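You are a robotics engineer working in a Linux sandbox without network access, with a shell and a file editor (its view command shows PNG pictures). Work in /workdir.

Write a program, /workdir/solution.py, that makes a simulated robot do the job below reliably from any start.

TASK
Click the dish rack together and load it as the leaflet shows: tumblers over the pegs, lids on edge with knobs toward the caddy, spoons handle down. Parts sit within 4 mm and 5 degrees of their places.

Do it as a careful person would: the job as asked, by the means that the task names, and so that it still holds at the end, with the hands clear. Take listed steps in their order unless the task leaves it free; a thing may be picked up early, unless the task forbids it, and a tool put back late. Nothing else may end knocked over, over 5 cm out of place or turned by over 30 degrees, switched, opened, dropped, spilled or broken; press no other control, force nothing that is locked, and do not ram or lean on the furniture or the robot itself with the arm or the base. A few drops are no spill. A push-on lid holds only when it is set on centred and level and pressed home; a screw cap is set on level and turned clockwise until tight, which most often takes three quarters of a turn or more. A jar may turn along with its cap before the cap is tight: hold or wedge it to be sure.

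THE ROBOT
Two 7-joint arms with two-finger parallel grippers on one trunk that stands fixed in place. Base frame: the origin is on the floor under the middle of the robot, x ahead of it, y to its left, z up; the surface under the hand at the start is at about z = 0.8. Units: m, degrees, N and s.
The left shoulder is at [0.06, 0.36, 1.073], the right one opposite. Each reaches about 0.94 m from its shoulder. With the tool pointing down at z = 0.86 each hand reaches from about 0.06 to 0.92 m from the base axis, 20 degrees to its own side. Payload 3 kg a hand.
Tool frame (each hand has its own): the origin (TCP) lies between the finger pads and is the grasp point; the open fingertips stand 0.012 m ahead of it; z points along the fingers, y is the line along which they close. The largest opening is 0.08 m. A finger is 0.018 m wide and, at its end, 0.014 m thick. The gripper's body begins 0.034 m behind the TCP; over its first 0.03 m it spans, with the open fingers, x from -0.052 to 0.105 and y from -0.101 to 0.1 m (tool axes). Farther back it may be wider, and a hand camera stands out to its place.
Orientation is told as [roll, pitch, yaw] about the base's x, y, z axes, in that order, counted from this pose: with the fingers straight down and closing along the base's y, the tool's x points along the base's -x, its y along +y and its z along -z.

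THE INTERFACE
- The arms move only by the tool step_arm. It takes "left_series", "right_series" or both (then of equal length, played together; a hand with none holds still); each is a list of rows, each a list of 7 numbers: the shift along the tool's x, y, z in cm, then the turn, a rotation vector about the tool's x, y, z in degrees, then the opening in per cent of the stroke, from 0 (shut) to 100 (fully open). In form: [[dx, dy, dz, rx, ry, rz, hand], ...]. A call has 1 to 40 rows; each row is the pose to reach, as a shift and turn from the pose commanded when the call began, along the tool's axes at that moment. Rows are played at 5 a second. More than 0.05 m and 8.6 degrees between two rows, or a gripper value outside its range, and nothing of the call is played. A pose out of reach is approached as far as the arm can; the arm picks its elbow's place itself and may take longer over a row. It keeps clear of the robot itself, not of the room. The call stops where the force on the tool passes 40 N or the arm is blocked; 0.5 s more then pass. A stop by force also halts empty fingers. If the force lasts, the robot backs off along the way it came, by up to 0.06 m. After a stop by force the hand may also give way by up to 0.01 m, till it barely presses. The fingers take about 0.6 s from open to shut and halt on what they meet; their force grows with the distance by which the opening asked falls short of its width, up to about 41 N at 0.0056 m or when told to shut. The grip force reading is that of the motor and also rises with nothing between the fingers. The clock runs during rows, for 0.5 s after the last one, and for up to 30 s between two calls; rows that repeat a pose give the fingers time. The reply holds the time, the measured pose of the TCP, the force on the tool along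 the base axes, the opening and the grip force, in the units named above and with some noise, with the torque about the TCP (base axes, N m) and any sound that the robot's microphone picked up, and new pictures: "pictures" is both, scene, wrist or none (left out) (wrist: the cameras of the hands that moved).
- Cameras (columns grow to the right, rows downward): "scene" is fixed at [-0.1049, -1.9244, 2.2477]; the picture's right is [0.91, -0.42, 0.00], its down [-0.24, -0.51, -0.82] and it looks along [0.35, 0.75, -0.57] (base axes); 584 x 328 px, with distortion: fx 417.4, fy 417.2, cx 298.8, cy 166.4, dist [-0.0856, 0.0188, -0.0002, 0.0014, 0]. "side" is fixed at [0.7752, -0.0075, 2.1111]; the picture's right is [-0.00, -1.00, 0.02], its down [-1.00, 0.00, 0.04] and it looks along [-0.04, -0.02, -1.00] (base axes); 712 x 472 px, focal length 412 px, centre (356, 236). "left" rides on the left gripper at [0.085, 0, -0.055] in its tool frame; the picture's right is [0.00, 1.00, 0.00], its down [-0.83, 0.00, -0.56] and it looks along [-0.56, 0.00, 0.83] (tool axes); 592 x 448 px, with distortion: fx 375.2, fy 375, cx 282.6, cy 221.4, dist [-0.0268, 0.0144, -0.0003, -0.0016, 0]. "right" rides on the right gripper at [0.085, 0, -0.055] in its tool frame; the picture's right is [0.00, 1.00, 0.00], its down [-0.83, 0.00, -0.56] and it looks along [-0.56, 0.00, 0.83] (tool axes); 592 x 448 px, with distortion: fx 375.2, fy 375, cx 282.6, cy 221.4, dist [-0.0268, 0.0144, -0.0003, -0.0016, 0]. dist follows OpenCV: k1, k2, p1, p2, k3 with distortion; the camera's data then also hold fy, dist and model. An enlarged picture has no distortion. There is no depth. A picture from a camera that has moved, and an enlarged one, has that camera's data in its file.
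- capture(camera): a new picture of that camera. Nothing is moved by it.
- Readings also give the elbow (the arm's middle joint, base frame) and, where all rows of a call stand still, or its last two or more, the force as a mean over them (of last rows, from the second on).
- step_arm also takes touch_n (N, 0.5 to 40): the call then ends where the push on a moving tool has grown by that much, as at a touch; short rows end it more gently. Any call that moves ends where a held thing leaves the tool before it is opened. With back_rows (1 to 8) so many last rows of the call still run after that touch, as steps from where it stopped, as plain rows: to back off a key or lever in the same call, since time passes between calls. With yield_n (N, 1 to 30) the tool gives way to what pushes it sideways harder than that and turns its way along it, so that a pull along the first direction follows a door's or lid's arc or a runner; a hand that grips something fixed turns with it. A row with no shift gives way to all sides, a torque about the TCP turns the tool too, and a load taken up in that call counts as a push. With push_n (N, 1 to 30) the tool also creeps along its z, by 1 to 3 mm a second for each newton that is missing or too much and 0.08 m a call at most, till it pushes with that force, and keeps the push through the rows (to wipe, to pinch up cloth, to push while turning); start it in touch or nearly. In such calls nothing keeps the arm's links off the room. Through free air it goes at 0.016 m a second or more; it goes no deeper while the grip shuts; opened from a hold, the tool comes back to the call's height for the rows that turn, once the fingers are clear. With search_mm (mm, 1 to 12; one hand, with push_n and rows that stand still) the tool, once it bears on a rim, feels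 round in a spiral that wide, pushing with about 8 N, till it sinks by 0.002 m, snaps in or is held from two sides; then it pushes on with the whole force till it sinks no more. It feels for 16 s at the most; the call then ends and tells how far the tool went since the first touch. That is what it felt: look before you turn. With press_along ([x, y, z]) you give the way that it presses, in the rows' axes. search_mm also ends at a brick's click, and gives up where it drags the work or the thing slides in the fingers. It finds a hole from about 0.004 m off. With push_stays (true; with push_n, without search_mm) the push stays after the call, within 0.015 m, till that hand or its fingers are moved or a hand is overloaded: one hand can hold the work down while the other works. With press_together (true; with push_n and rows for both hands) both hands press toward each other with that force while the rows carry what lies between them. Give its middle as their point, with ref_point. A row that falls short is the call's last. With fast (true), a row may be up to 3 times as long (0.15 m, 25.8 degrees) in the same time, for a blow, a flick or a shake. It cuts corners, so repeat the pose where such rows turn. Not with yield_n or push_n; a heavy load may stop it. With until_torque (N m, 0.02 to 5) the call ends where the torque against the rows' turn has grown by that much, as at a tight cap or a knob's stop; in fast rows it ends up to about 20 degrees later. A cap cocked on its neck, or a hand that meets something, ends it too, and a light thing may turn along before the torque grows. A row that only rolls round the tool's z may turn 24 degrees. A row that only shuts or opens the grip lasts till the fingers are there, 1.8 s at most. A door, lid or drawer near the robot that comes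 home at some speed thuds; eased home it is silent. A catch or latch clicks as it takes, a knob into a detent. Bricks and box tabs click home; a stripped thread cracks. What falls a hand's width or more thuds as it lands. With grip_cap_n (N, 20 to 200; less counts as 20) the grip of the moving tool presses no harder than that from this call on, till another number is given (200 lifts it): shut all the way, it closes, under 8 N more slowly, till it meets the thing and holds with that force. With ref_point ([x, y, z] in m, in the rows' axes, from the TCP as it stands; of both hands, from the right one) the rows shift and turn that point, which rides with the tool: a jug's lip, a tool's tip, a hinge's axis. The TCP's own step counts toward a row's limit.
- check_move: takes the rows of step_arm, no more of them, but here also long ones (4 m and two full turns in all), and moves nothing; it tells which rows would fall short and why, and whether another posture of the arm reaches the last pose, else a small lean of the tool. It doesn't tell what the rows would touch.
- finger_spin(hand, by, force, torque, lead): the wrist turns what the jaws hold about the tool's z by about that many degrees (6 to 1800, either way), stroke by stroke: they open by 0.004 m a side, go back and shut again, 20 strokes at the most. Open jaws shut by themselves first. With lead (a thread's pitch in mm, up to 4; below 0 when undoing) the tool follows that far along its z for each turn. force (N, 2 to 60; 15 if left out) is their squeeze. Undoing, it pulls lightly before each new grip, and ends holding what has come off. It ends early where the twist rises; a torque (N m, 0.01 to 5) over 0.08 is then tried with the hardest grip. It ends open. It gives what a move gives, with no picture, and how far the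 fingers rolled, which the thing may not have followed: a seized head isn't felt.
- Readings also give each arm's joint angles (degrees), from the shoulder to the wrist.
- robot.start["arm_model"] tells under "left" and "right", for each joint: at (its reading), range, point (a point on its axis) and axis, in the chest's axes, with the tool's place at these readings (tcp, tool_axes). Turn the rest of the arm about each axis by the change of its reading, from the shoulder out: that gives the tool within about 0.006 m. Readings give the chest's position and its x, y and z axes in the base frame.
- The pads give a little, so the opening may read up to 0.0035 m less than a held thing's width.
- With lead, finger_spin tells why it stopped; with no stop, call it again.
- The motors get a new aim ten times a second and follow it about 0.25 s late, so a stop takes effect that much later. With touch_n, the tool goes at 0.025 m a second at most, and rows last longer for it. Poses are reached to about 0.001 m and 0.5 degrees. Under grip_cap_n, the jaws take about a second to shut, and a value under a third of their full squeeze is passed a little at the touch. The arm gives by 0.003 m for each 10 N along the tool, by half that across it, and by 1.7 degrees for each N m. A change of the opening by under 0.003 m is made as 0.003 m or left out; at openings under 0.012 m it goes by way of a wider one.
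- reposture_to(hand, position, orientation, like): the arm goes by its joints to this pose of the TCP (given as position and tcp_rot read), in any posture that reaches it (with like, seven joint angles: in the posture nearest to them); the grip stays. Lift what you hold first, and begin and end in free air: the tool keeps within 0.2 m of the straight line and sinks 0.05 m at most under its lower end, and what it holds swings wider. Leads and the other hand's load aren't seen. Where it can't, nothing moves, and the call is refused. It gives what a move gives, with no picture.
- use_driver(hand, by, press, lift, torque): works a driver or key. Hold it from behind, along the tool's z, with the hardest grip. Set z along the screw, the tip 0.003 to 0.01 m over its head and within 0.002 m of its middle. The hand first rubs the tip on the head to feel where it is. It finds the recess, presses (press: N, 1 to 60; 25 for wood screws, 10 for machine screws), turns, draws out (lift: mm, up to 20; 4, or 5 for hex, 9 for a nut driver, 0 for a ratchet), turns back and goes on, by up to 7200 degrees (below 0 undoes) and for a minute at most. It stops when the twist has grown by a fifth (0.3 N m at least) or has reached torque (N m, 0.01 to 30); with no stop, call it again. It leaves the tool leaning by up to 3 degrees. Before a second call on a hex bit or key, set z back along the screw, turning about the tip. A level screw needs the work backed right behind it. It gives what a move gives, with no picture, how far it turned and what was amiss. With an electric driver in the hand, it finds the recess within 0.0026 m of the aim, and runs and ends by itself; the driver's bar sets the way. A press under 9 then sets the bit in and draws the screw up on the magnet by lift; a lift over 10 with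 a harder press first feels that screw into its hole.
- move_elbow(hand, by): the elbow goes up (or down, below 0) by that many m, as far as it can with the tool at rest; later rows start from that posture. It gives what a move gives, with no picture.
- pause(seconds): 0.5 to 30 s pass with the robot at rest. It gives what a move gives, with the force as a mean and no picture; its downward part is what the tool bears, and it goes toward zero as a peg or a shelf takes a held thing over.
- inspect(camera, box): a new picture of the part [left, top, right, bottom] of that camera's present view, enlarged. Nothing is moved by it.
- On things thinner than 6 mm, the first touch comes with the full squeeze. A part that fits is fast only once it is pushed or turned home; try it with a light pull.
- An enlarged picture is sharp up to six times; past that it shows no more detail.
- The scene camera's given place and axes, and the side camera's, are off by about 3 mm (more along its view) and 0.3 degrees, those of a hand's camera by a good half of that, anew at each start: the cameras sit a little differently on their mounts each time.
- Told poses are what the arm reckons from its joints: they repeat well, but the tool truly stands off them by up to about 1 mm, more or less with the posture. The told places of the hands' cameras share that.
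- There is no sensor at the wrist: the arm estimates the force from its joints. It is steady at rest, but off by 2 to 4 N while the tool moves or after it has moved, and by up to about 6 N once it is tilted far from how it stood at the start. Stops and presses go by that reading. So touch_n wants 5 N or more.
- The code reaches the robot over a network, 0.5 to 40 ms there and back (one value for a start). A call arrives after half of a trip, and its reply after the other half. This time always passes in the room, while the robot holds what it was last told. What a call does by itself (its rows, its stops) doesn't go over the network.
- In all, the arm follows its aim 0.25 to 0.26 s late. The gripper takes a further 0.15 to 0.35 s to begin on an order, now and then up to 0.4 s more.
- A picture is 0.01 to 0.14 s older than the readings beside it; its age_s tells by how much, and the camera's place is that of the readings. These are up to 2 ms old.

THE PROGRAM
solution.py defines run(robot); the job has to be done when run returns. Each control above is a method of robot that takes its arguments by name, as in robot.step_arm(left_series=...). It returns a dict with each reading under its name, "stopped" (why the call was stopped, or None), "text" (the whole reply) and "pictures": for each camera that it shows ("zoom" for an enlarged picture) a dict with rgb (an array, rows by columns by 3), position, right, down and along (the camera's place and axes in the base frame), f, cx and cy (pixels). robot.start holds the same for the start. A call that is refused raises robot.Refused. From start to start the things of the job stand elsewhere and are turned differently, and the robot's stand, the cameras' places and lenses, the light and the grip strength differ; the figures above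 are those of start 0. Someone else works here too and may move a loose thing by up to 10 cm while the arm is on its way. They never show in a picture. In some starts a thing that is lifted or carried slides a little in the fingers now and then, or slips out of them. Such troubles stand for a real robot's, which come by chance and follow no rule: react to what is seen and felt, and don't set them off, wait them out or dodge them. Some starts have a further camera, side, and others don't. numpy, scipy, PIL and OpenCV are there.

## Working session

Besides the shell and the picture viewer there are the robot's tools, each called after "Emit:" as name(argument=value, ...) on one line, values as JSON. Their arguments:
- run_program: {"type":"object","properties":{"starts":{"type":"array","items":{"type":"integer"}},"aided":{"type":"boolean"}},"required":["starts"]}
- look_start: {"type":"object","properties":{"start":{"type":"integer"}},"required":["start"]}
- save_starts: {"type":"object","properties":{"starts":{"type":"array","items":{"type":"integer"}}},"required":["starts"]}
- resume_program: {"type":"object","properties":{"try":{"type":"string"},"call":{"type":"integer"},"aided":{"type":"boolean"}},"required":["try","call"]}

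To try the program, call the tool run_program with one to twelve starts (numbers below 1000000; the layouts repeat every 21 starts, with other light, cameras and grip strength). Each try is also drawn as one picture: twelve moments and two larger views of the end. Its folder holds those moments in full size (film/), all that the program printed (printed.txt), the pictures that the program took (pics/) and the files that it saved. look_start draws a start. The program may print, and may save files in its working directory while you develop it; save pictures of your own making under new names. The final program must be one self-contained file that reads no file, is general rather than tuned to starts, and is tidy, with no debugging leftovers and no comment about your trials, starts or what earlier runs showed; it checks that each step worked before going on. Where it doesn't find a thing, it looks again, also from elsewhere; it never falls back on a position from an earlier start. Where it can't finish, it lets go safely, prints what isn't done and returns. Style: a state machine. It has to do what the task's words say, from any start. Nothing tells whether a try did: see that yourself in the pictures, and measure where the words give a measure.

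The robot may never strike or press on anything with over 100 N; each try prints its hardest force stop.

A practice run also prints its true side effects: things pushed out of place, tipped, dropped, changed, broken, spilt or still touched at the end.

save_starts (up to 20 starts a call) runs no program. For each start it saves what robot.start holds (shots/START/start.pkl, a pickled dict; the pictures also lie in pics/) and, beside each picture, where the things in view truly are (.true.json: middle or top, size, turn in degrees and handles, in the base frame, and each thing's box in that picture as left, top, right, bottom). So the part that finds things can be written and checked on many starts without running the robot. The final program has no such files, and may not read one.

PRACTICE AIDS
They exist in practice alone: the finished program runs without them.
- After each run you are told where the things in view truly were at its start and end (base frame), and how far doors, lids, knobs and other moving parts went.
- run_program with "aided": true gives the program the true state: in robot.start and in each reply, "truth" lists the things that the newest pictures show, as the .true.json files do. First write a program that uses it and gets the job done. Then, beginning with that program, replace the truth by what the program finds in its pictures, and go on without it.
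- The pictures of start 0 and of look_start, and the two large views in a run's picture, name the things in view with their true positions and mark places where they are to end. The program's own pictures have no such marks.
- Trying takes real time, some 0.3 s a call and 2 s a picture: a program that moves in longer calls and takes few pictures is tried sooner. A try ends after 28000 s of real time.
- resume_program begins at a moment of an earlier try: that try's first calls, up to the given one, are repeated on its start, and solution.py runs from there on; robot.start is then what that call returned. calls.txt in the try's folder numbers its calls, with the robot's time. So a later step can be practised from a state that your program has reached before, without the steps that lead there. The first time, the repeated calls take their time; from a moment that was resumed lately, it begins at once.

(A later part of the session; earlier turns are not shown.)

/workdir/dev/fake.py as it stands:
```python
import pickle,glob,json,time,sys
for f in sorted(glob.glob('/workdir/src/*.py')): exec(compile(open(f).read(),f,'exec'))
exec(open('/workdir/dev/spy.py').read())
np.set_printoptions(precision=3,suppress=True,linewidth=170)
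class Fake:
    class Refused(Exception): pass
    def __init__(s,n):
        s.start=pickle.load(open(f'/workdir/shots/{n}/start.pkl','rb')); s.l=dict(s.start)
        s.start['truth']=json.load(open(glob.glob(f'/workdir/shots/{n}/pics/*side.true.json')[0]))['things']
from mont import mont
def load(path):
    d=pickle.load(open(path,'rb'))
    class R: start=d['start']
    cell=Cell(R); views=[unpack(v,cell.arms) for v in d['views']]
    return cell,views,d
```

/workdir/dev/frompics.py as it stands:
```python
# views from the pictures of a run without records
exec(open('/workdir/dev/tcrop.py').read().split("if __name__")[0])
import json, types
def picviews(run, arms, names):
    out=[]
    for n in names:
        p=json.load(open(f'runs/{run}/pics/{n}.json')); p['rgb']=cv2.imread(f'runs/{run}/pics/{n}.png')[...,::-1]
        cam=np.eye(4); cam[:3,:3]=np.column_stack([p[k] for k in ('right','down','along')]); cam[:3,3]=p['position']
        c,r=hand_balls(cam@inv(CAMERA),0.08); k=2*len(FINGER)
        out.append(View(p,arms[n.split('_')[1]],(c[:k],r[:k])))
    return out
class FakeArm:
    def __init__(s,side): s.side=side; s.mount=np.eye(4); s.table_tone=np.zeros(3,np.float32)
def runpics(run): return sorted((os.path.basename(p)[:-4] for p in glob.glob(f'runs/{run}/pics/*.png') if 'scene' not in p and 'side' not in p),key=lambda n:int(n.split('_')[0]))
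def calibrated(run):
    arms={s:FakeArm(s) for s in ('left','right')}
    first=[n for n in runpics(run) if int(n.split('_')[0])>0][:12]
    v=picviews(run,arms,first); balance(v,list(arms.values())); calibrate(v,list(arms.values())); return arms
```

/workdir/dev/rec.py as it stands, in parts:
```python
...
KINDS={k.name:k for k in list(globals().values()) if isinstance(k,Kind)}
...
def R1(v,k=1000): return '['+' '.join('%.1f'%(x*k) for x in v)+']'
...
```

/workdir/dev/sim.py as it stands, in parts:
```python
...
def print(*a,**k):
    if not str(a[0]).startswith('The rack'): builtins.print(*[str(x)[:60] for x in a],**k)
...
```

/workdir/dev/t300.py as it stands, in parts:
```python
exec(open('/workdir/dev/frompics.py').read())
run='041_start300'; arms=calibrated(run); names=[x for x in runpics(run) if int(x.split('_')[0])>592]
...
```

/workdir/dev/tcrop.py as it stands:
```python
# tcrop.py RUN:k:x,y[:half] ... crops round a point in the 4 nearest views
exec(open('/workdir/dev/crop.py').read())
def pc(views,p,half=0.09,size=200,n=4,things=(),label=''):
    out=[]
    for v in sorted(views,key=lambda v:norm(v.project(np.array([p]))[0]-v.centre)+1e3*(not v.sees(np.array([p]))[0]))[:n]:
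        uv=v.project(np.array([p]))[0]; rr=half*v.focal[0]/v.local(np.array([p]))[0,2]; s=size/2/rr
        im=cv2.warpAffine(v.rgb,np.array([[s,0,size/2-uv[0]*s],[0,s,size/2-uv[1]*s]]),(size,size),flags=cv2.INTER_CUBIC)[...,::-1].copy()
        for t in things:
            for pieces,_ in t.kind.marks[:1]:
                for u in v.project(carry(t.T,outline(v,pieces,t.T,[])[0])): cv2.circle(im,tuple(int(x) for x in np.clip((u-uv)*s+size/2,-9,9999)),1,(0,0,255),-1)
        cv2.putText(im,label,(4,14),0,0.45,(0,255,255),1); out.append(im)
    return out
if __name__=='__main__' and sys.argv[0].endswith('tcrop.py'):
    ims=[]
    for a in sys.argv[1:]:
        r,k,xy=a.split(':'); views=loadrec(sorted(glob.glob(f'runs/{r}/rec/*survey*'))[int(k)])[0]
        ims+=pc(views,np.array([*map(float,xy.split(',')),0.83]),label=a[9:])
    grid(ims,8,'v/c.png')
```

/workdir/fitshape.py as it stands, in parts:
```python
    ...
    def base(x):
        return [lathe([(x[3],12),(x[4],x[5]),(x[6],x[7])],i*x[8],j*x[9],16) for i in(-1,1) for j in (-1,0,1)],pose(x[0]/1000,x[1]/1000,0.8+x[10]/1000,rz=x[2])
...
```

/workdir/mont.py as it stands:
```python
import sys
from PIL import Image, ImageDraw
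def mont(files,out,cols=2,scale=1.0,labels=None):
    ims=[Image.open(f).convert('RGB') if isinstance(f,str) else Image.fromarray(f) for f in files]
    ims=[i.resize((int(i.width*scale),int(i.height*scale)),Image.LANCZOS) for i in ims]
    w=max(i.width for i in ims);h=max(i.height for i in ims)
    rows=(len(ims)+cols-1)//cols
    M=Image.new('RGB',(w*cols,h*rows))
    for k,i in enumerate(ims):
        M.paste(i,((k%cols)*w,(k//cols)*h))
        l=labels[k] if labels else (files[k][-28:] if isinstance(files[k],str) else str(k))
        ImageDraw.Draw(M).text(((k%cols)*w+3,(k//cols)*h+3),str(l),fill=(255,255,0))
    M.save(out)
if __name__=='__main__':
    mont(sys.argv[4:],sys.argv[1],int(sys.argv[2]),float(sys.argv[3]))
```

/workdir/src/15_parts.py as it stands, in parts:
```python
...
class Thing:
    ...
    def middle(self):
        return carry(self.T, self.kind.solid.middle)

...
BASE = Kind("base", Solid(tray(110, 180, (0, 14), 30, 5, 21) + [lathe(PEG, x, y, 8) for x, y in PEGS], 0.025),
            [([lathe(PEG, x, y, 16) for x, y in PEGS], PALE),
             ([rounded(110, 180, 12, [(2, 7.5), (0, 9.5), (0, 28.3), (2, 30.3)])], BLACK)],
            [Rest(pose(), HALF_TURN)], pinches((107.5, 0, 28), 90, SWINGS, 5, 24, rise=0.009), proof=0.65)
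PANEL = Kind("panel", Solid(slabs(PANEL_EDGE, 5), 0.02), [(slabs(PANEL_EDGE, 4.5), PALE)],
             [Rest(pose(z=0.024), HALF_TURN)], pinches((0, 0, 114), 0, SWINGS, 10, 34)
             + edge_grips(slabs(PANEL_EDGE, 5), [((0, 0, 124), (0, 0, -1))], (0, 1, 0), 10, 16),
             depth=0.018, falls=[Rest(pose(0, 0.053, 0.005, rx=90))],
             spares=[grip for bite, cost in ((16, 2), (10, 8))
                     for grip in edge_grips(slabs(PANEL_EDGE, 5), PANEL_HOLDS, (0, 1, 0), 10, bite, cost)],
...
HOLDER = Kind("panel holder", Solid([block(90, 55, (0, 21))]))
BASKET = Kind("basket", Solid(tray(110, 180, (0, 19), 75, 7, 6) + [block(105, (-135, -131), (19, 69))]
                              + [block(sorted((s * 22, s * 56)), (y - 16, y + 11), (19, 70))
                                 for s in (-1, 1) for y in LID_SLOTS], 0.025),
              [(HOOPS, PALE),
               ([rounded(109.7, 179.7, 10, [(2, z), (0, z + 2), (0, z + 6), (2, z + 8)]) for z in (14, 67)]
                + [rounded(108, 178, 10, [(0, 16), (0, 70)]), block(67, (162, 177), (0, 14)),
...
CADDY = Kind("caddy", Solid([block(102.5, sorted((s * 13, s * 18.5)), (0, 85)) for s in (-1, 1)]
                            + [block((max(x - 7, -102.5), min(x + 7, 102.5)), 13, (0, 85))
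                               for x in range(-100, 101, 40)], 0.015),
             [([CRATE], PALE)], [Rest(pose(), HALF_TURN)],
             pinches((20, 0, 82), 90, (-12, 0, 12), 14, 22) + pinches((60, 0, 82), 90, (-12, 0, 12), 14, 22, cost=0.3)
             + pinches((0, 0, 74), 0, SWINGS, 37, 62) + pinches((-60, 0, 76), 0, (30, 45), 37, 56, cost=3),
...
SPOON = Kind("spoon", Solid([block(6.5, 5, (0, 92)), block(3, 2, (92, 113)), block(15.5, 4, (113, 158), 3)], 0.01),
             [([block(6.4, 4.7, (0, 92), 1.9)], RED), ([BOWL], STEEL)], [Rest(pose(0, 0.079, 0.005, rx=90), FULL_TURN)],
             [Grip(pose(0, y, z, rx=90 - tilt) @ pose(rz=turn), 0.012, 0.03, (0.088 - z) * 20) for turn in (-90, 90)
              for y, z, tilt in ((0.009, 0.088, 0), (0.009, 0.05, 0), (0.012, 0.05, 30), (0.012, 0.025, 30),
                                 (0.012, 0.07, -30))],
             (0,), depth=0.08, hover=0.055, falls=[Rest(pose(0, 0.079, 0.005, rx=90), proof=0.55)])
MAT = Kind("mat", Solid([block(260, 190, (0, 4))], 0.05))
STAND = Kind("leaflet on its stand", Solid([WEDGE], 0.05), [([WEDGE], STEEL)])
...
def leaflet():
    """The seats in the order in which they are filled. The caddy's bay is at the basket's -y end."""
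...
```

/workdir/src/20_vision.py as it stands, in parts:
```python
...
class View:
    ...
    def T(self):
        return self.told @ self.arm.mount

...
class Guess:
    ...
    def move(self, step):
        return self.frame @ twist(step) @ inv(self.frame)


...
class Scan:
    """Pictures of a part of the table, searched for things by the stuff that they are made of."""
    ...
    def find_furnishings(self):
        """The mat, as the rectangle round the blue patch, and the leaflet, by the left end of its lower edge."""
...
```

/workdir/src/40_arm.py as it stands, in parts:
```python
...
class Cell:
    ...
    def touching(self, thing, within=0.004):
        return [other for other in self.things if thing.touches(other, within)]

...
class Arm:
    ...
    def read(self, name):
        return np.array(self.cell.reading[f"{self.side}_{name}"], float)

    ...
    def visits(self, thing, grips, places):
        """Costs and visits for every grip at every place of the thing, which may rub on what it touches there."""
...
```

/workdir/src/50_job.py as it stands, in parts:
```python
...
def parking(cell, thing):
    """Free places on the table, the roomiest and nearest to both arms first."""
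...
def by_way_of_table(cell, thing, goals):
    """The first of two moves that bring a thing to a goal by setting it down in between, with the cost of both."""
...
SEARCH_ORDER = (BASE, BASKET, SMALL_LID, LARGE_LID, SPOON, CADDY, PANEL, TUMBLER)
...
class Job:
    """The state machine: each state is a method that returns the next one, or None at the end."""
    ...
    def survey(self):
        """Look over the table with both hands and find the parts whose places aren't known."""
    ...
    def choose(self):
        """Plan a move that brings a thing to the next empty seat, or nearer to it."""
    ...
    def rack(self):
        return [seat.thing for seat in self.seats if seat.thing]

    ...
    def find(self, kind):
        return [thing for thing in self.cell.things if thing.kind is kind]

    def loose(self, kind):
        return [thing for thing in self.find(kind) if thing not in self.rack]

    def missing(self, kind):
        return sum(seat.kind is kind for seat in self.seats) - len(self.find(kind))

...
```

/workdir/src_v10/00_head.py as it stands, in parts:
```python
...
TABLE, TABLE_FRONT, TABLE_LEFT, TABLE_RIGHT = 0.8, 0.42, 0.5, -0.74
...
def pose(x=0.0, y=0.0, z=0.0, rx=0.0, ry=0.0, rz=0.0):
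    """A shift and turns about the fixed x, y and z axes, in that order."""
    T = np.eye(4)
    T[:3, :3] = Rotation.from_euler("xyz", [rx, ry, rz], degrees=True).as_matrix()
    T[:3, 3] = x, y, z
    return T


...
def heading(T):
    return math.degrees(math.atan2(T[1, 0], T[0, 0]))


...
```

```bash
cd /workdir && cat > dev/scene.py <<'EOF'
# rebuild a job from the pictures of a run without records: job=scene(run, base xy yaw, filled seats, last n pictures)
exec(open('/workdir/dev/frompics.py').read())
import resource
def peak(): return resource.getrusage(resource.RUSAGE_SELF).ru_maxrss//1024
def first_things(run,arms):
    path=f'/tmp/first_{run}.pkl'
    if not os.path.exists(path):
        sc=Scan(picviews(run,arms,[n for n in runpics(run) if int(n.split('_')[0])>0][:12])); sc.find_furnishings()
        for kind in SEARCH_ORDER: sc.find(kind,sum(s.kind is kind for s in leaflet()))
        p=[t.T for t in sc.known if t.kind is PANEL]
        sc.known.append(Thing(HOLDER, pose(*sum(p)[:2, 3] / 2, TABLE, rz=heading(p[0]))))
        pickle.dump([(t.kind.name,t.T) for t in sc.known],open(path,'wb'))
    return [Thing(KINDS[k],T) for k,T in pickle.load(open(path,'rb'))]
def scene(run,base,filled,names,spot):
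    arms=calibrated(run); first=first_things(run,arms)
    start=pickle.load(open('shots/%d/start.pkl'%(int(run.split('start')[1])%21),'rb'))
    job=Job(types.SimpleNamespace(start=start,Refused=KeyError)); seats=job.seats
    seats[0].thing=Thing(BASE,pose(base[0],base[1],TABLE,rz=base[2]))
    for s in seats[1:filled]: s.thing=Thing(s.kind,s.T)
    job.cell.things=job.rack+[t for t in first if t.kind in (MAT,STAND,HOLDER)]
    views=picviews(run,arms,names); job.tour=lambda: views; job.surveys=1; job.in_doubt=True; job.last_seen=np.array(spot)
    print('before',peak(),'MB'); t=time.time(); job.survey(); print('survey %.0fs'%(time.time()-t),peak(),'MB')
    print(*[f'{x.kind.name}{R1(x.middle)}{heading(x.T):.0f}{" z"+R1(x.T[:3,2],1) if x.fallen else ""};' for x in job.cell.things if x not in job.rack],*['MISSING '+k.name for k in SEARCH_ORDER if job.missing(k)])
    return job,views
EOF
cat > /tmp/t314.py <<'EOF'
exec(open('/workdir/dev/scene.py').read())
run='043_start314'; print(runpics(run)[-18:])
job,views=scene(run,(0.761,-0.09,0),14,runpics(run)[-16:],(0.7,0.2))
t=time.time(); job.choose(); print('choose %.0fs'%(time.time()-t),peak(),job.move.cost,bool(job.move.onward))
EOF
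cat > /tmp/t315.py <<'EOF'
exec(open('/workdir/dev/scene.py').read())
run='043_start315'; print(runpics(run)[-18:])
job,views=scene(run,(0.761,-0.02,0),9,runpics(run)[-16:],(0.7,0.0))
print([R1(t.middle) for t in job.rack[:3]],heading(job.rack[0].T))
pickle.dump([(t.kind.name,t.T) for t in job.cell.things],open('/tmp/s315.pkl','wb'))
EOF
cat dev/rec.py | head -30
(OMP_NUM_THREADS=1 python /tmp/t314.py > /tmp/o314.txt 2>&1 &) ; OMP_NUM_THREADS=1 python /tmp/t315.py; sleep 60; cat /tmp/o314.txt
```

```text
exec(open('/workdir/dev/fake.py').read())
import zlib,os
KINDS={k.name:k for k in list(globals().values()) if isinstance(k,Kind)}
KINDS['mat with the leaflet behind it'] = MAT
class A: pass
def loadrec(path):
    d=pickle.load(open(path,'rb')); arms={}; views=[]
    for p in d['views']:
        v=View.__new__(View); v.__dict__.update(p)
        a=arms.setdefault(p['arm'],A()); a.side=p['arm']; a.mount=p['mount']; a.table_tone=p['tone']; v.arm=a
        v.rgb=cv2.imdecode(p['rgb'],1); v.robot_depth=np.frombuffer(zlib.decompress(p['robot_depth']),np.float16).reshape(v.height,v.width).astype(np.float32); views.append(v)
    guesses=[Guess([Thing(KINDS[k],T) for k,T in th],sl,fr) for th,sl,fr in d['guesses']]
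    return views,guesses,[Thing(KINDS[k],T) for k,T in d['others']],views[0] if d['exact'] else None
def R1(v,k=1000): return '['+' '.join('%.1f'%(x*k) for x in v)+']'
def show(paths,out='v/rec.png',cols=2,scale=0.6,refit=True):
    ims=[]
    for path in paths:
        views,gs,others,exact=loadrec(path); ms=fit(views,gs,others,exact)
        ths=[Thing(t.kind,(m.move if refit else np.eye(4))@t.T) for g,m in zip(gs,ms) for t in g.things]
        for v in views:
            im=overlay(v,[(t.kind,t.T,others+[o for o in ths if o is not t]) for t in ths])[...,::-1].copy()
            cv2.putText(im,os.path.basename(path)[:-4]+' '+v.arm.side+' '+' '.join('%.2f'%m.support for m in ms),(8,30),0,1,(0,255,255),2); ims.append(cv2.resize(im,None,fx=scale,fy=scale,interpolation=cv2.INTER_AREA))
    while len(ims)%cols: ims.append(ims[0]*0)
    cv2.imwrite(out,np.vstack([np.hstack(ims[i:i+cols]) for i in range(0,len(ims),cols)]))
if __name__=='__main__' and sys.argv[0].endswith('rec.py'):
    run_,cols,scale,*ns=sys.argv[1:]
    show([glob.glob(f'/workdir/runs/{run_}_*/rec/{int(n):04d}_*')[0] for n in ns],cols=int(cols),scale=float(scale))
['561_right', '563_right', '570_left', '572_left', '574_left', '576_left', '578_left', '580_left', '582_left', '584_left', '589_right', '592_right', '594_right', '596_right', '598_right', '600_right', '602_right', '604_right']
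before 501 MB
survey 43s 501 MB
mat[679.1 -491.3 802.0]-2 z[0.0 -0.0 1.0]; leaflet on its stand[1084.5 -461.0 955.0]0 z[0.0 0.0 1.0]; panel holder[549.7 174.3 810.5]85 z[0.0 0.0 1.0]; basket[877.2 357.0 837.9]87; small lid[689.5 -431.4 822.9]-0; small lid[684.2 -593.2 822.9]1; large lid[857.0 -403.9 823.0]-1; large lid[848.5 -588.6 822.9]-0; spoon[482.9 -47.1 805.1]90; spoon[601.8 -220.1 805.2]85; spoon[494.1 -159.1 804.9]89; spoon[527.2 23.0 805.1]96; spoon[544.3 -101.7 804.9]94; caddy[499.8 463.7 842.7]51;
['[760.2 -9.1 829.5]', '[761.6 158.9 885.2]', '[758.7 -177.1 885.0]'] -0.4919421120883958
['467_right', '470_right', '482_left', '484_left', '486_left', '488_left', '490_left', '492_left', '494_left', '496_left', '501_right', '503_right', '505_right', '507_right', '509_right', '511_right', '514_right', '516_right']
before 501 MB
survey 65s 582 MB
mat[690.0 -507.5 802.0]0 z[0.0 0.0 1.0]; leaflet on its stand[1084.5 -446.0 955.0]0 z[0.0 0.0 1.0]; panel holder[546.6 216.0 810.5]64 z[0.0 0.0 1.0]; spoon[521.6 -175.1 805.2]91; spoon[536.3 36.3 805.0]85; spoon[500.5 -258.4 805.0]105; spoon[540.0 -33.3 804.9]84; spoon[517.7 -113.1 805.0]88; caddy[732.7 209.6 819.0]68 z[-0.9 0.4 0.0];
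choose 6s 582 8.30018750701764 False
```

View /workdir/runs/043_start316/film.png

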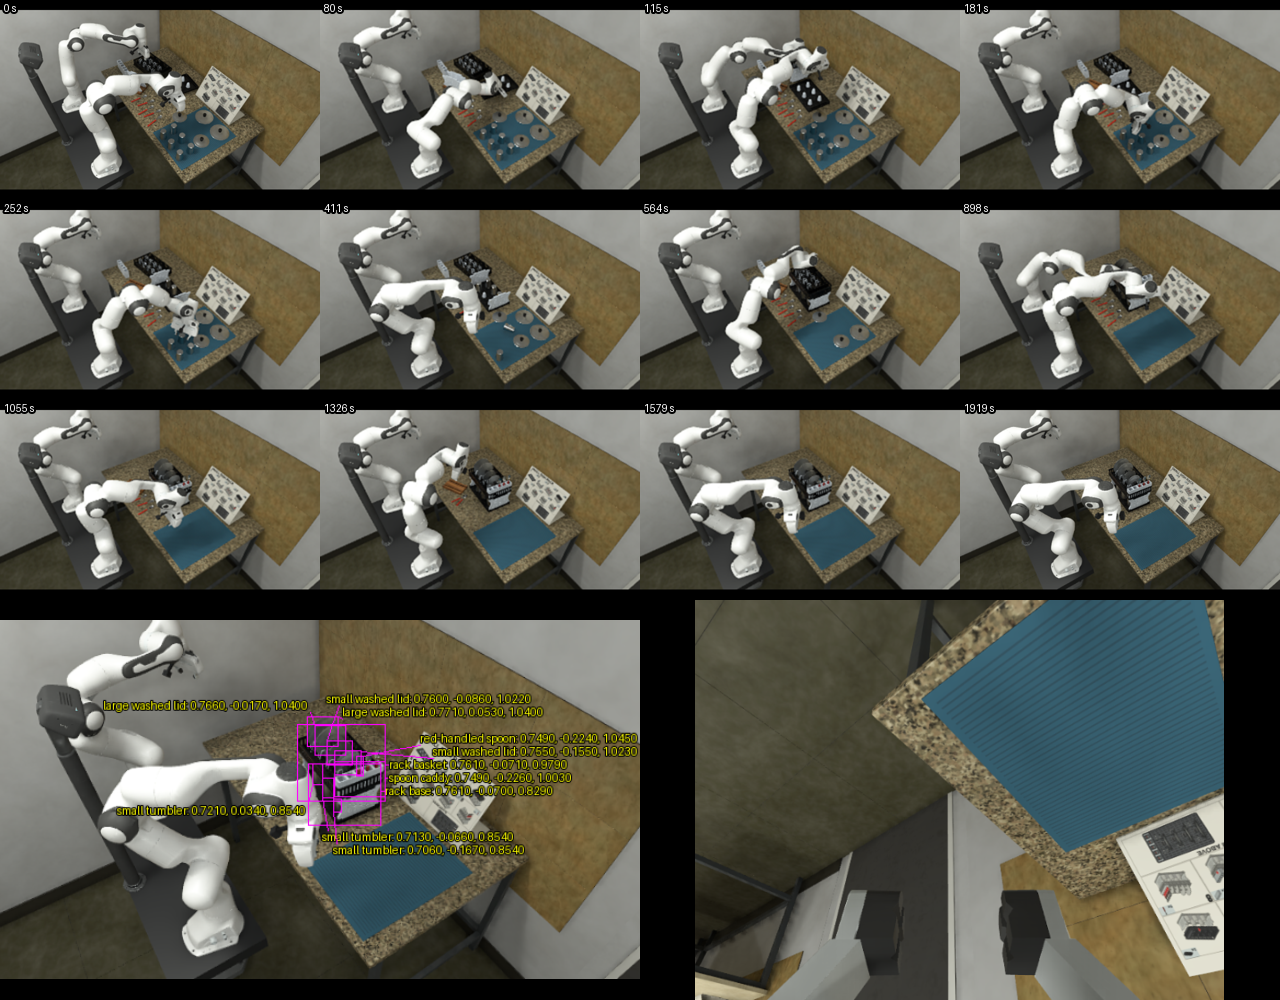

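```bash
cd /workdir && cat > /tmp/t315b.py <<'EOF'
exec(open('/workdir/dev/scene.py').read())
start=pickle.load(open('shots/0/start.pkl','rb'))
job=Job(types.SimpleNamespace(start=start,Refused=KeyError)); cell=job.cell
cell.things=[Thing(KINDS[k],T) for k,T in pickle.load(open('/tmp/s315.pkl','rb'))]
for s,t in zip(job.seats[:9],cell.things): s.thing=t
seat=job.seat; th=job.loose(BASKET)[0]; goals=[seat.T@e for e in seat.entries]
print(R1(goals[0][:3,3]),heading(goals[0]),[t.kind.name for t in cell.touching(th,0.03)])
for arm in cell.arms:
    print(arm.side,'take',np.round(arm.visits(th,BASKET.grips,[th.T])[0].ravel(),1)[[k for k in range(60) if True]].tolist())
    print(arm.side,'leave',np.round(arm.visits(th,BASKET.grips,goals)[0].ravel(),1).tolist())
print(by_way_of_table(cell,th,goals), len(parking(cell,th)))
print([R1(p[:2,3])+'%.0f'%heading(p) for p in parking(cell,th)[:20]])
EOF
OMP_NUM_THREADS=1 python /tmp/t315b.py | sed 's/inf/-/g; s/, / /g'; cat src/30_kin.py; head -50 runs/043_start315/calls.txt | tail -n 5
```

```text
[760.1 -9.2 939.1] -0.4919421120883958 ['basket']


# ---------------------------------------------------------------- arm model

def balls(radius, xs, ys, zs):
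    return np.array([(x, y, z, radius) for x in xs for y in ys for z in zs], float) / 1000


FINGER = np.vstack([balls(5, (-4, 4), (5, 9), (7, -1, -9)), balls(10, (0,), (12,), (-18,)),
                    balls(12, (0,), (14,), (-28,))])
PALM = np.vstack([balls(21, (0,), range(-80, 81, 20), (-55, -84)), balls(8, (-12, 12), range(-92, 93, 23), (-42,)),
                  balls(13, (-40,), (-6, 6), (-55, -68)), balls(21, (93,), (0,), (-64,)),
                  balls(15, (70,), (0,), (-78,)), balls(15, (46,), (0,), (-88,)),
                  balls(46, (0,), (0,), (-130, -165, -210, -250)), balls(28, (0,), (62,), (-130,)),
                  balls(28, (-15,), (-65,), (-125,))])
CAMERA = pose(0.085, 0, -0.055, ry=-34.2) @ pose(rz=90)
HAND = np.vstack([FINGER, FINGER * (1, -1, 1, 1), PALM])
SPREAD = np.outer(np.repeat([0.5, -0.5, 0], [len(FINGER), len(FINGER), len(PALM)]), (0, 1, 0))


def hand_balls(T, opening):
    """Centres and radii of balls that fill the gripper, its camera and the wrist."""
    return carry(T, HAND[:, :3] + SPREAD * np.asarray(opening)[..., None, None]), HAND[:, 3]


class Chain:
    """Kinematics of one arm, for many postures at once."""

    def __init__(self, model, chest):
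        self.at = np.array(model["at"], float)
        self.low, self.high = np.array(model["range"], float).T
        self.points = carry(chest, model["point"])
        self.axes = unit(np.array(model["axis"]) @ chest[:3, :3].T)
        self.tcp = np.eye(4)
        self.tcp[:3, :3] = Rotation.from_matrix(np.array(model["tool_axes"]).T).as_matrix()
        self.tcp[:3, 3] = model["tcp"]
        self.tcp = chest @ self.tcp
        self.cross = np.array([np.cross(np.eye(3), axis) for axis in self.axes])
        self.shoulder = self.points[0]

    def forward(self, q):
        """Tool poses, and the point and axis of every joint."""
        turn = np.radians(np.atleast_2d(q) - self.at)
        R, p = np.tile(np.eye(3), (len(turn), 1, 1)), np.zeros((len(turn), 3))
        points, axes = np.empty((len(turn), 7, 3)), np.empty((len(turn), 7, 3))
        for j, K in enumerate(self.cross):
            points[:, j], axes[:, j] = R @ self.points[j] + p, R @ self.axes[j]
            a = turn[:, j, None, None]
            R = R @ (np.eye(3) + np.sin(a) * K + (1 - np.cos(a)) * (K @ K))
            p = points[:, j] - R @ self.points[j]
        T = np.tile(np.eye(4), (len(turn), 1, 1))
        T[:, :3, :3], T[:, :3, 3] = R @ self.tcp[:3, :3], R @ self.tcp[:3, 3] + p
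        return T, points, axes

    def link_balls(self, q):
        _, p, a = self.forward(q)
        forearm = a[:, 4] * ((p[:, 3] - p[:, 4]) * a[:, 4]).sum(1, keepdims=True)
        centres = [p[:, 1] + share * (p[:, 2] - p[:, 1]) for share in (0.3, 0.65, 1.0)]
        for side in (-0.055, 0.055):
            centres += [p[:, 3] + side * a[:, 3]] + [p[:, 4] + side * a[:, 5] + share * forearm for share in (0, 0.18)]
        centres += [p[:, 4] + share * forearm for share in (0, 0.36, 0.54, 0.72, 0.9)]
        return np.stack(centres, 1), np.full(len(centres), 0.072)

    def linearise(self, targets, q):
        T, points, axes = self.forward(q)
        turn = Rotation.from_matrix(targets[:, :3, :3] @ T[:, :3, :3].swapaxes(1, 2)).as_rotvec()
        error = np.c_[targets[:, :3, 3] - T[:, :3, 3], 0.25 * turn]
        return error, np.concatenate([np.cross(axes, T[:, None, :3, 3] - points), 0.25 * axes], 2)

    def awkward(self, q):
        """The cost of nearing joint limits or a dropped elbow, and its slope."""
        over, under = np.exp((q - self.high) / 14), np.exp((self.low - q) / 14)
        weight = np.array([0, 0, 0.6, 0, 0.15, 0, 0]) / 90 ** 2
        return (3 * (over + under) + weight * q * q).sum(1), 3 * (over - under) / 14 + 2 * weight * q

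    def solve(self, targets, q, steps=5, relax=0):
        """Postures for the tool poses, going on from q, and their costs (infinite where they fail)."""
        for step in range(steps + relax):
            error, J = self.linearise(targets, q)
            error *= 0.1 / np.maximum(norm(error, axis=1, keepdims=True), 0.1)
            drift = np.clip(-15 * self.awkward(q)[1], -0.15, 0.15) * (step < relax)
            error -= (drift[:, None] @ J)[:, 0]
            damping = (3e-3 if step < relax / 2 else 2e-5) * np.eye(6)
            move = (J @ np.linalg.solve(J.swapaxes(1, 2) @ J + damping, error[..., None]))[..., 0] + drift
            q = np.clip(q + np.degrees(np.clip(move, -0.5, 0.5)), self.low + 4, self.high - 4)
        error, J = self.linearise(targets, q)
        agility = np.sqrt(np.abs(np.linalg.eigvalsh(J.swapaxes(1, 2) @ J)[:, 0]))
        cost = self.awkward(q)[0] + (0.03 / (agility + 1e-6)) ** 2
        return q, np.where((norm(error, axis=1) < 5e-4) & (agility > 0.02), cost, np.inf)

    def postures(self, targets):
        """Several solutions for each tool pose, as arrays over poses and seeds."""
        seeds = np.array([(0, 20, elbow, 100, -elbow, 70, roll) for elbow in (-35, 35) for roll in (-150, -45, 60)],
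                         float)
        q = np.tile(seeds, (len(targets), 1, 1))
        wrist = targets[:, :3, 3] - 0.2 * targets[:, :3, 2] - self.shoulder
        q[..., 0] = self.axes[0, 2] * np.degrees(np.arctan2(wrist[:, 1:2], wrist[:, :1])) - 0.8 * seeds[:, 2]
        q, cost = self.solve(np.repeat(targets, len(seeds), 0), q.reshape(-1, 7), relax=24)
        return q.reshape(len(targets), -1, 7), cost.reshape(len(targets), -1)
46 92.3 s step_arm
47 94.4 s reposture_to
48 94.4 s capture
49 97.2 s reposture_to
50 97.2 s captureTraceback (most recent call last):
  File "/tmp/t315b.py", line 9, in <module>
    print(arm.side,'take',np.round(arm.visits(th,BASKET.grips,[th.T])[0].ravel(),1)[[k for k in range(60) if True]].tolist())
                                   ~~~~~~~~~~^^^^^^^^^^^^^^^^^^^^^^^^
  File "/workdir/src/40_arm.py", line 119, in visits
    contact = places[p] @ np.array([catch.T for catch in catches])[c]
              ~~~~~~^^^
TypeError: only integer scalar arrays can be converted to a scalar index
```

```bash
cd /workdir && sed -i 's/BASKET.grips,\[th.T\])/BASKET.grips,np.array([th.T]))/; s/BASKET.grips,goals)/BASKET.grips,np.array(goals))/' /tmp/t315b.py && OMP_NUM_THREADS=1 python /tmp/t315b.py | sed 's/inf/-/g; s/, / /g' | cut -c1-600
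```

```text
[760.1 -9.2 939.1] -0.4919421120883958 ['basket']
left take [- - - - - - - - - - - - - - - - - - - - - - - - - - - - - - 1.4 - 1.8 0.9 - - - - - - 3.6 - - - - - - - - - 3.1 - 3.0 2.3 4.4 3.4 - - - -]
left leave [1.2 - 2.0 0.3 3.6 0.3 - 0.5 - 1.1 3.1 - 4.2 2.1 - 2.1 - 2.4 - - 2.8 - 3.5 2.1 4.8 2.0 - 2.1 - 2.4 - - - - - - - - - - - - - - - - - - - - - - - - - - - - - -]
right take [- - - - - - - - - - - - - - - - - - - - - - - - - - - - - - - - - - - - - - - - - - - - - - - - - - - - - - - - - - - -]
right leave [0.8 - 0.4 - 0.3 3.5 0.3 2.0 - 1.2 2.4 - 2.1 - 2.0 4.8 2.1 3.4 - 2.8 - - 2.3 - 2.1 - 2.1 4.1 - 3.1 - - - - - - - - - - - - - - - - - - - - - - - - - - - - - -]
None 64
['[835.0 345.0]90' '[835.0 345.0]-90' '[835.0 320.0]90' '[835.0 320.0]-90' '[860.0 320.0]-90' '[860.0 320.0]90' '[860.0 345.0]90' '[860.0 345.0]-90' '[885.0 320.0]-90' '[885.0 320.0]90' '[885.0 345.0]-90' '[885.0 345.0]90' '[910.0 320.0]-90' '[910.0 320.0]90' '[910.0 345.0]90' '[910.0 345.0]-90' '[935.0 320.0]-90' '[935.0 320.0]90' '[935.0 345.0]-90' '[935.0 345.0]90']
```

```bash
cd /workdir && cat dev/sim.py; cat dev/fake.py | head -60; cat dev/all9.sh
```

```text
# kinematic dry run of the whole job on a surveyed layout
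exec(open('dev/fake.py').read())
kinds={k.name:k for k in list(globals().values()) if isinstance(k,Kind)}
class Kin:
    class Refused(Exception): pass
    def __init__(s,start): s.start=start; s.l=dict(start); s.job=None; s.calls=0; s.travel=0
    def arm(s,h): return [a for a in s.job.cell.arms if a.side==h][0]
    def put(s,h,q):
        T=s.arm(h).chain.forward(q)[0][0]; s.l=dict(s.l); s.l.update({h+'_position':T[:3,3],h+'_tcp_rot':roll_pitch_yaw(T),h+'_joint angles':q,'stopped':None,'text':'snap'}); s.calls+=1; return s.l
    def reposture_to(s,hand,position,orientation,like): s.travel+=1; a=s.arm(hand); s.top=max(getattr(s,'top',0),a.chain.forward(np.linspace(a.q,like,10))[0][:,2,3].max()); return s.put(hand,np.array(like))
    def step_arm(s,**kw):
        h='left' if 'left_series' in kw else 'right'; a=s.arm(h); T0=a.T; q=a.q[None]
        for r in kw[h+'_series']:
            q,c=a.chain.solve((T0@twist(np.r_[np.array(r[:3])/100,np.radians(r[3:6])]))[None],q,8)
            if not np.isfinite(c[0]): print('   IK short',h)
        s.put(h,q[0]); s.l[h+'_grip_width']=r[6]/1250 if r[6] else s.job.move.grip.width; return s.l
def fit(views,guesses,*a,**k): return [Match(np.eye(4),1.0,1.0) for g in guesses]
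Arm.look=lambda s:None
class Dry(Job):
    def survey(s):
        if s.surveys: return s.finish
        s.surveys=1
        for a in s.cell.arms: s.cell.reading=s.cell.robot.put(a.side,a.home)
        return s.choose
    def carry(s):
        r=s.cell.robot; r.top=0; n=r.travel; x=Job.carry(s); s.log.append('h%d:%d'%(r.top*100-80,r.travel-n)) if len(sys.argv)<3 else 0; return x
    def approach(s):
        m=s.move; s.log.append(f"{s.seat.name[:3]}{'P' if s.parks else ''}:{m.arm.side[0]}{[g is m.grip for g in [*m.thing.kind.grips,*m.thing.kind.spares]].index(True)}/{m.cost:.0f}"+(f'@{m.end[0,3]:.2f},{m.end[1,3]:.2f},{heading(m.end):.0f}' if s.parks or not s.seat.carrier else ''))
        return Job.approach(s)
    def finish(s):
        if s.seat:
            k=s.seat.kind; th=[t for t in s.cell.things if t.kind is k and t not in s.rack][0]
            for a in s.cell.arms if len(sys.argv)<3 else ():
                print('   why',s.seat.name,a.side,a.visits(th,k.grips,k.alike([th.T]))[0].min(1).round(0),a.visits(th,k.grips,k.alike([s.seat.T@s.seat.entries[0]]))[0].min(1).round(0) if s.seat.carrier else '')
            pickle.dump([(t.kind.name,t.T) for t in s.cell.things],open(f'/tmp/stuck{n}.pkl','wb'))
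    def post_watcher(s,*a):
        o=s.move.arm.other; q=o.q; Job.post_watcher(s,*a)
        if np.allclose(q,o.q): s.log.append('NOWATCH')
import builtins
def print(*a,**k):
    if not str(a[0]).startswith('The rack'): builtins.print(*[str(x)[:60] for x in a],**k)
for n in map(int,sys.argv[1:]):
    d=pickle.load(open(f'sv/{n}.pkl','rb')); r=Kin(d['start']); j=r.job=Dry(r); j.log=[]; t=time.time()
    j.cell.things=th=[Thing(kinds[k],T) for k,T in pickle.load(open(f'sv/found{n}.pkl','rb'))]
    p=[x for x in th if x.kind is PANEL]; th.append(Thing(HOLDER,pose(*(p[0].middle+p[1].middle)[:2]/2,TABLE,rz=heading(p[0].T))))
    j.run(); print(n,'%.0fs'%(time.time()-t),r.calls,r.travel,*[x for x in j.log if len(sys.argv)<3 or '@' in x or '/' not in x or float(x.split('/')[1])>(7 if 'spo' in x else 4)],flush=True)
import pickle,glob,json,time,sys
for f in sorted(glob.glob('/workdir/src/*.py')): exec(compile(open(f).read(),f,'exec'))
exec(open('/workdir/dev/spy.py').read())
np.set_printoptions(precision=3,suppress=True,linewidth=170)
class Fake:
    class Refused(Exception): pass
    def __init__(s,n):
        s.start=pickle.load(open(f'/workdir/shots/{n}/start.pkl','rb')); s.l=dict(s.start)
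        s.start['truth']=json.load(open(glob.glob(f'/workdir/shots/{n}/pics/*side.true.json')[0]))['things']
from mont import mont
def load(path):
    d=pickle.load(open(path,'rb'))
    class R: start=d['start']
    cell=Cell(R); views=[unpack(v,cell.arms) for v in d['views']]
    return cell,views,d
export OMP_NUM_THREADS=1 OPENBLAS_NUM_THREADS=1; python $1 0 1 2 3 4 5 6 7 8 9 10 > /tmp/a.txt 2>&1 & python $1 11 12 13 14 15 16 17 18 19 20 > /tmp/b.txt 2>&1; wait; cat /tmp/a.txt /tmp/b.txt
```

```bash
cd /workdir && cat > /tmp/lay.py <<'EOF'
exec(open('/workdir/dev/rec.py').read())
for n in range(21):
    th=[Thing(KINDS[k],T) for k,T in pickle.load(open(f'sv/found{n}.pkl','rb'))]
    f=lambda t:'%.2f,%.2f,%.0f'%(*t.middle[:2],heading(t.T))
    g=lambda k:[t for t in th if t.kind is k]
    sp=sorted(g(SPOON),key=lambda t:t.middle[1])
    print(n,'base',f(g(BASE)[0]),'bask',f(g(BASKET)[0]),'cad',f(g(CADDY)[0]),'pan',f(g(PANEL)[0]),'mat',f(g(MAT)[0]),'sp x',' '.join('%.2f'%t.middle[0] for t in sp),'y %.2f..%.2f'%(sp[0].middle[1],sp[-1].middle[1]))
EOF
python /tmp/lay.py
```

```text
0 base 0.88,-0.00,100 bask 0.88,0.36,87 cad 0.50,0.46,51 pan 0.58,0.17,85 mat 0.68,-0.49,-3 sp x 0.60 0.49 0.54 0.48 0.53 y -0.22..0.02
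1 base 0.87,-0.02,83 bask 0.83,0.32,6 cad 0.57,0.45,86 pan 0.59,0.20,116 mat 0.68,-0.53,-1 sp x 0.50 0.52 0.50 0.54 0.52 y -0.25..0.04
2 base 0.75,-0.07,171 bask 0.91,0.35,20 cad 0.61,0.47,0 pan 0.60,0.32,107 mat 0.67,-0.48,-1 sp x 0.50 0.50 0.51 0.51 0.49 y -0.18..0.10
3 base 0.80,-0.10,17 bask 0.73,0.36,-3 cad 0.52,0.43,117 pan 0.54,0.18,80 mat 0.68,-0.52,-1 sp x 0.49 0.52 0.52 0.53 0.50 y -0.28..0.04
4 base 0.74,-0.17,5 bask 0.92,0.29,155 cad 0.54,0.40,22 pan 0.60,0.16,94 mat 0.70,-0.58,1 sp x 0.49 0.51 0.50 0.51 0.49 y -0.28..-0.02
5 base 0.81,-0.06,101 bask 0.95,0.34,123 cad 0.50,0.45,52 pan 0.60,0.23,104 mat 0.68,-0.54,3 sp x 0.50 0.50 0.51 0.52 0.50 y -0.25..0.02
6 base 0.88,-0.12,108 bask 0.91,0.24,-105 cad 0.53,0.32,164 pan 0.57,0.10,59 mat 0.67,-0.59,-1 sp x 0.51 0.52 0.51 0.55 0.54 y -0.35..-0.07
7 base 0.88,-0.05,87 bask 0.84,0.26,-76 cad 0.50,0.42,117 pan 0.54,0.19,104 mat 0.69,-0.52,2 sp x 0.58 0.57 0.54 0.52 0.51 y -0.25..0.03
8 base 0.73,-0.10,0 bask 0.81,0.36,-18 cad 0.57,0.47,114 pan 0.53,0.21,92 mat 0.68,-0.49,-2 sp x 0.51 0.51 0.50 0.51 0.51 y -0.25..0.04
9 base 0.80,-0.08,174 bask 0.89,0.35,2 cad 0.59,0.48,42 pan 0.50,0.24,110 mat 0.69,-0.51,2 sp x 0.54 0.52 0.49 0.52 0.56 y -0.25..0.02
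10 base 0.83,-0.04,76 bask 0.84,0.35,4 cad 0.54,0.40,81 pan 0.56,0.17,84 mat 0.67,-0.55,1 sp x 0.54 0.48 0.52 0.52 0.51 y -0.26..0.03
11 base 0.79,-0.13,8 bask 0.90,0.31,96 cad 0.58,0.38,29 pan 0.50,0.15,88 mat 0.69,-0.57,2 sp x 0.49 0.50 0.53 0.49 0.53 y -0.32..-0.02
12 base 0.74,-0.05,-0 bask 0.91,0.38,10 cad 0.55,0.45,161 pan 0.62,0.27,95 mat 0.69,-0.45,2 sp x 0.52 0.53 0.49 0.52 0.52 y -0.19..0.11
13 base 0.76,-0.01,6 bask 0.93,0.42,136 cad 0.42,0.36,93 pan 0.55,0.31,84 mat 0.67,-0.43,2 sp x 0.49 0.52 0.50 0.51 0.52 y -0.17..0.15
14 base 0.81,-0.17,173 bask 0.87,0.29,14 cad 0.55,0.39,1 pan 0.50,0.12,105 mat 0.68,-0.56,0 sp x 0.55 0.51 0.55 0.53 0.49 y -0.32..-0.02
15 base 0.78,-0.19,177 bask 0.84,0.21,-114 cad 0.52,0.32,91 pan 0.49,0.09,101 mat 0.68,-0.61,3 sp x 0.50 0.49 0.51 0.51 0.50 y -0.34..-0.08
16 base 0.76,-0.12,3 bask 0.90,0.29,176 cad 0.67,0.41,105 pan 0.50,0.22,88 mat 0.68,-0.51,0 sp x 0.50 0.52 0.53 0.48 0.49 y -0.26..0.05
17 base 0.73,-0.09,178 bask 0.87,0.24,84 cad 0.56,0.44,42 pan 0.52,0.21,99 mat 0.68,-0.51,-2 sp x 0.50 0.50 0.50 0.51 0.49 y -0.27..0.03
18 base 0.80,-0.12,6 bask 0.89,0.32,-152 cad 0.53,0.40,168 pan 0.54,0.20,109 mat 0.68,-0.52,1 sp x 0.50 0.50 0.52 0.56 0.51 y -0.26..0.02
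19 base 0.80,-0.07,178 bask 0.86,0.33,-2 cad 0.58,0.49,5 pan 0.64,0.28,101 mat 0.71,-0.47,0 sp x 0.56 0.54 0.58 0.56 0.55 y -0.23..0.07
20 base 0.78,-0.11,176 bask 0.91,0.33,51 cad 0.53,0.46,129 pan 0.52,0.23,64 mat 0.69,-0.51,0 sp x 0.50 0.52 0.52 0.54 0.54 y -0.26..0.04
```

```bash
cd /workdir && python - <<'EOF'
import glob,os,json,re
for run in ('043_start307','043_start316'):
    L=[l.split() for l in open(f'runs/{run}/calls.txt')]
    names=sorted((os.path.basename(p)[:-4] for p in glob.glob(f'runs/{run}/pics/*.png') if 'scene' not in p and 'side' not in p),key=lambda n:int(n.split('_')[0]))[2:]
    caps=[(int(l[0]),float(l[1])) for l in L if l[-1]=='capture']
    print(run,len(caps),len(names))
    # surveys: runs of >=8 captures each preceded by reposture
    pos={n:json.load(open(f'runs/{run}/pics/{n}.json'))['position'] for n in names}
    seq=''.join(n.split('_')[1][0] for n in names)
    for m in re.finditer(r'l{6,}r{6,8}',seq): print('  survey',m.start(),m.end(),names[m.start()],names[m.end()-1],caps[m.start()])
EOF
ls runs/043_start307/film
```

```text
043_start307 315 315
  survey 0 14 006_left 045_right (5, 6.7)
  survey 34 49 151_left 185_right (128, 190.6)
  survey 83 97 314_left 343_right (277, 402.5)
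  survey 104 119 371_left 406_right (331, 499.0)
  survey 119 133 412_left 442_right (371, 549.2)
  survey 133 147 449_left 478_right (405, 633.6)
  survey 147 161 485_left 514_right (439, 714.8)
  survey 161 175 521_left 550_right (473, 797.2)
  survey 175 189 556_left 585_right (507, 876.8)
  survey 189 203 592_left 620_right (541, 955.7)
  survey 203 217 627_left 655_right (575, 1032.8)
  survey 217 231 661_left 689_right (608, 1111.5)
  survey 231 245 696_left 724_right (642, 1189.9)
  survey 245 259 731_left 759_right (676, 1268.0)
  survey 259 273 766_left 794_right (710, 1348.5)
  survey 273 287 801_left 829_right (744, 1426.4)
  survey 287 301 836_left 864_right (778, 1503.6)
  survey 301 315 871_left 899_right (812, 1582.1)
043_start316 301 301
  survey 0 14 006_left 043_right (5, 6.5)
  survey 66 81 269_left 302_right (236, 338.8)
  survey 175 191 642_left 676_right (589, 1165.6)
  survey 193 209 693_left 727_right (638, 1278.3)
  survey 211 227 743_left 777_right (687, 1386.4)
  survey 229 245 794_left 828_right (736, 1493.0)
  survey 247 263 845_left 878_right (786, 1600.0)
  survey 265 281 895_left 928_right (835, 1706.3)
  survey 283 299 945_left 979_right (884, 1813.9)
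00_0s.png
01_34s.png
02_109s.png
03_155s.png
04_221s.png
05_303s.png
06_495s.png
07_710s.png
08_885s.png
09_1109s.png
10_1423s.png
11_1658s.png
```

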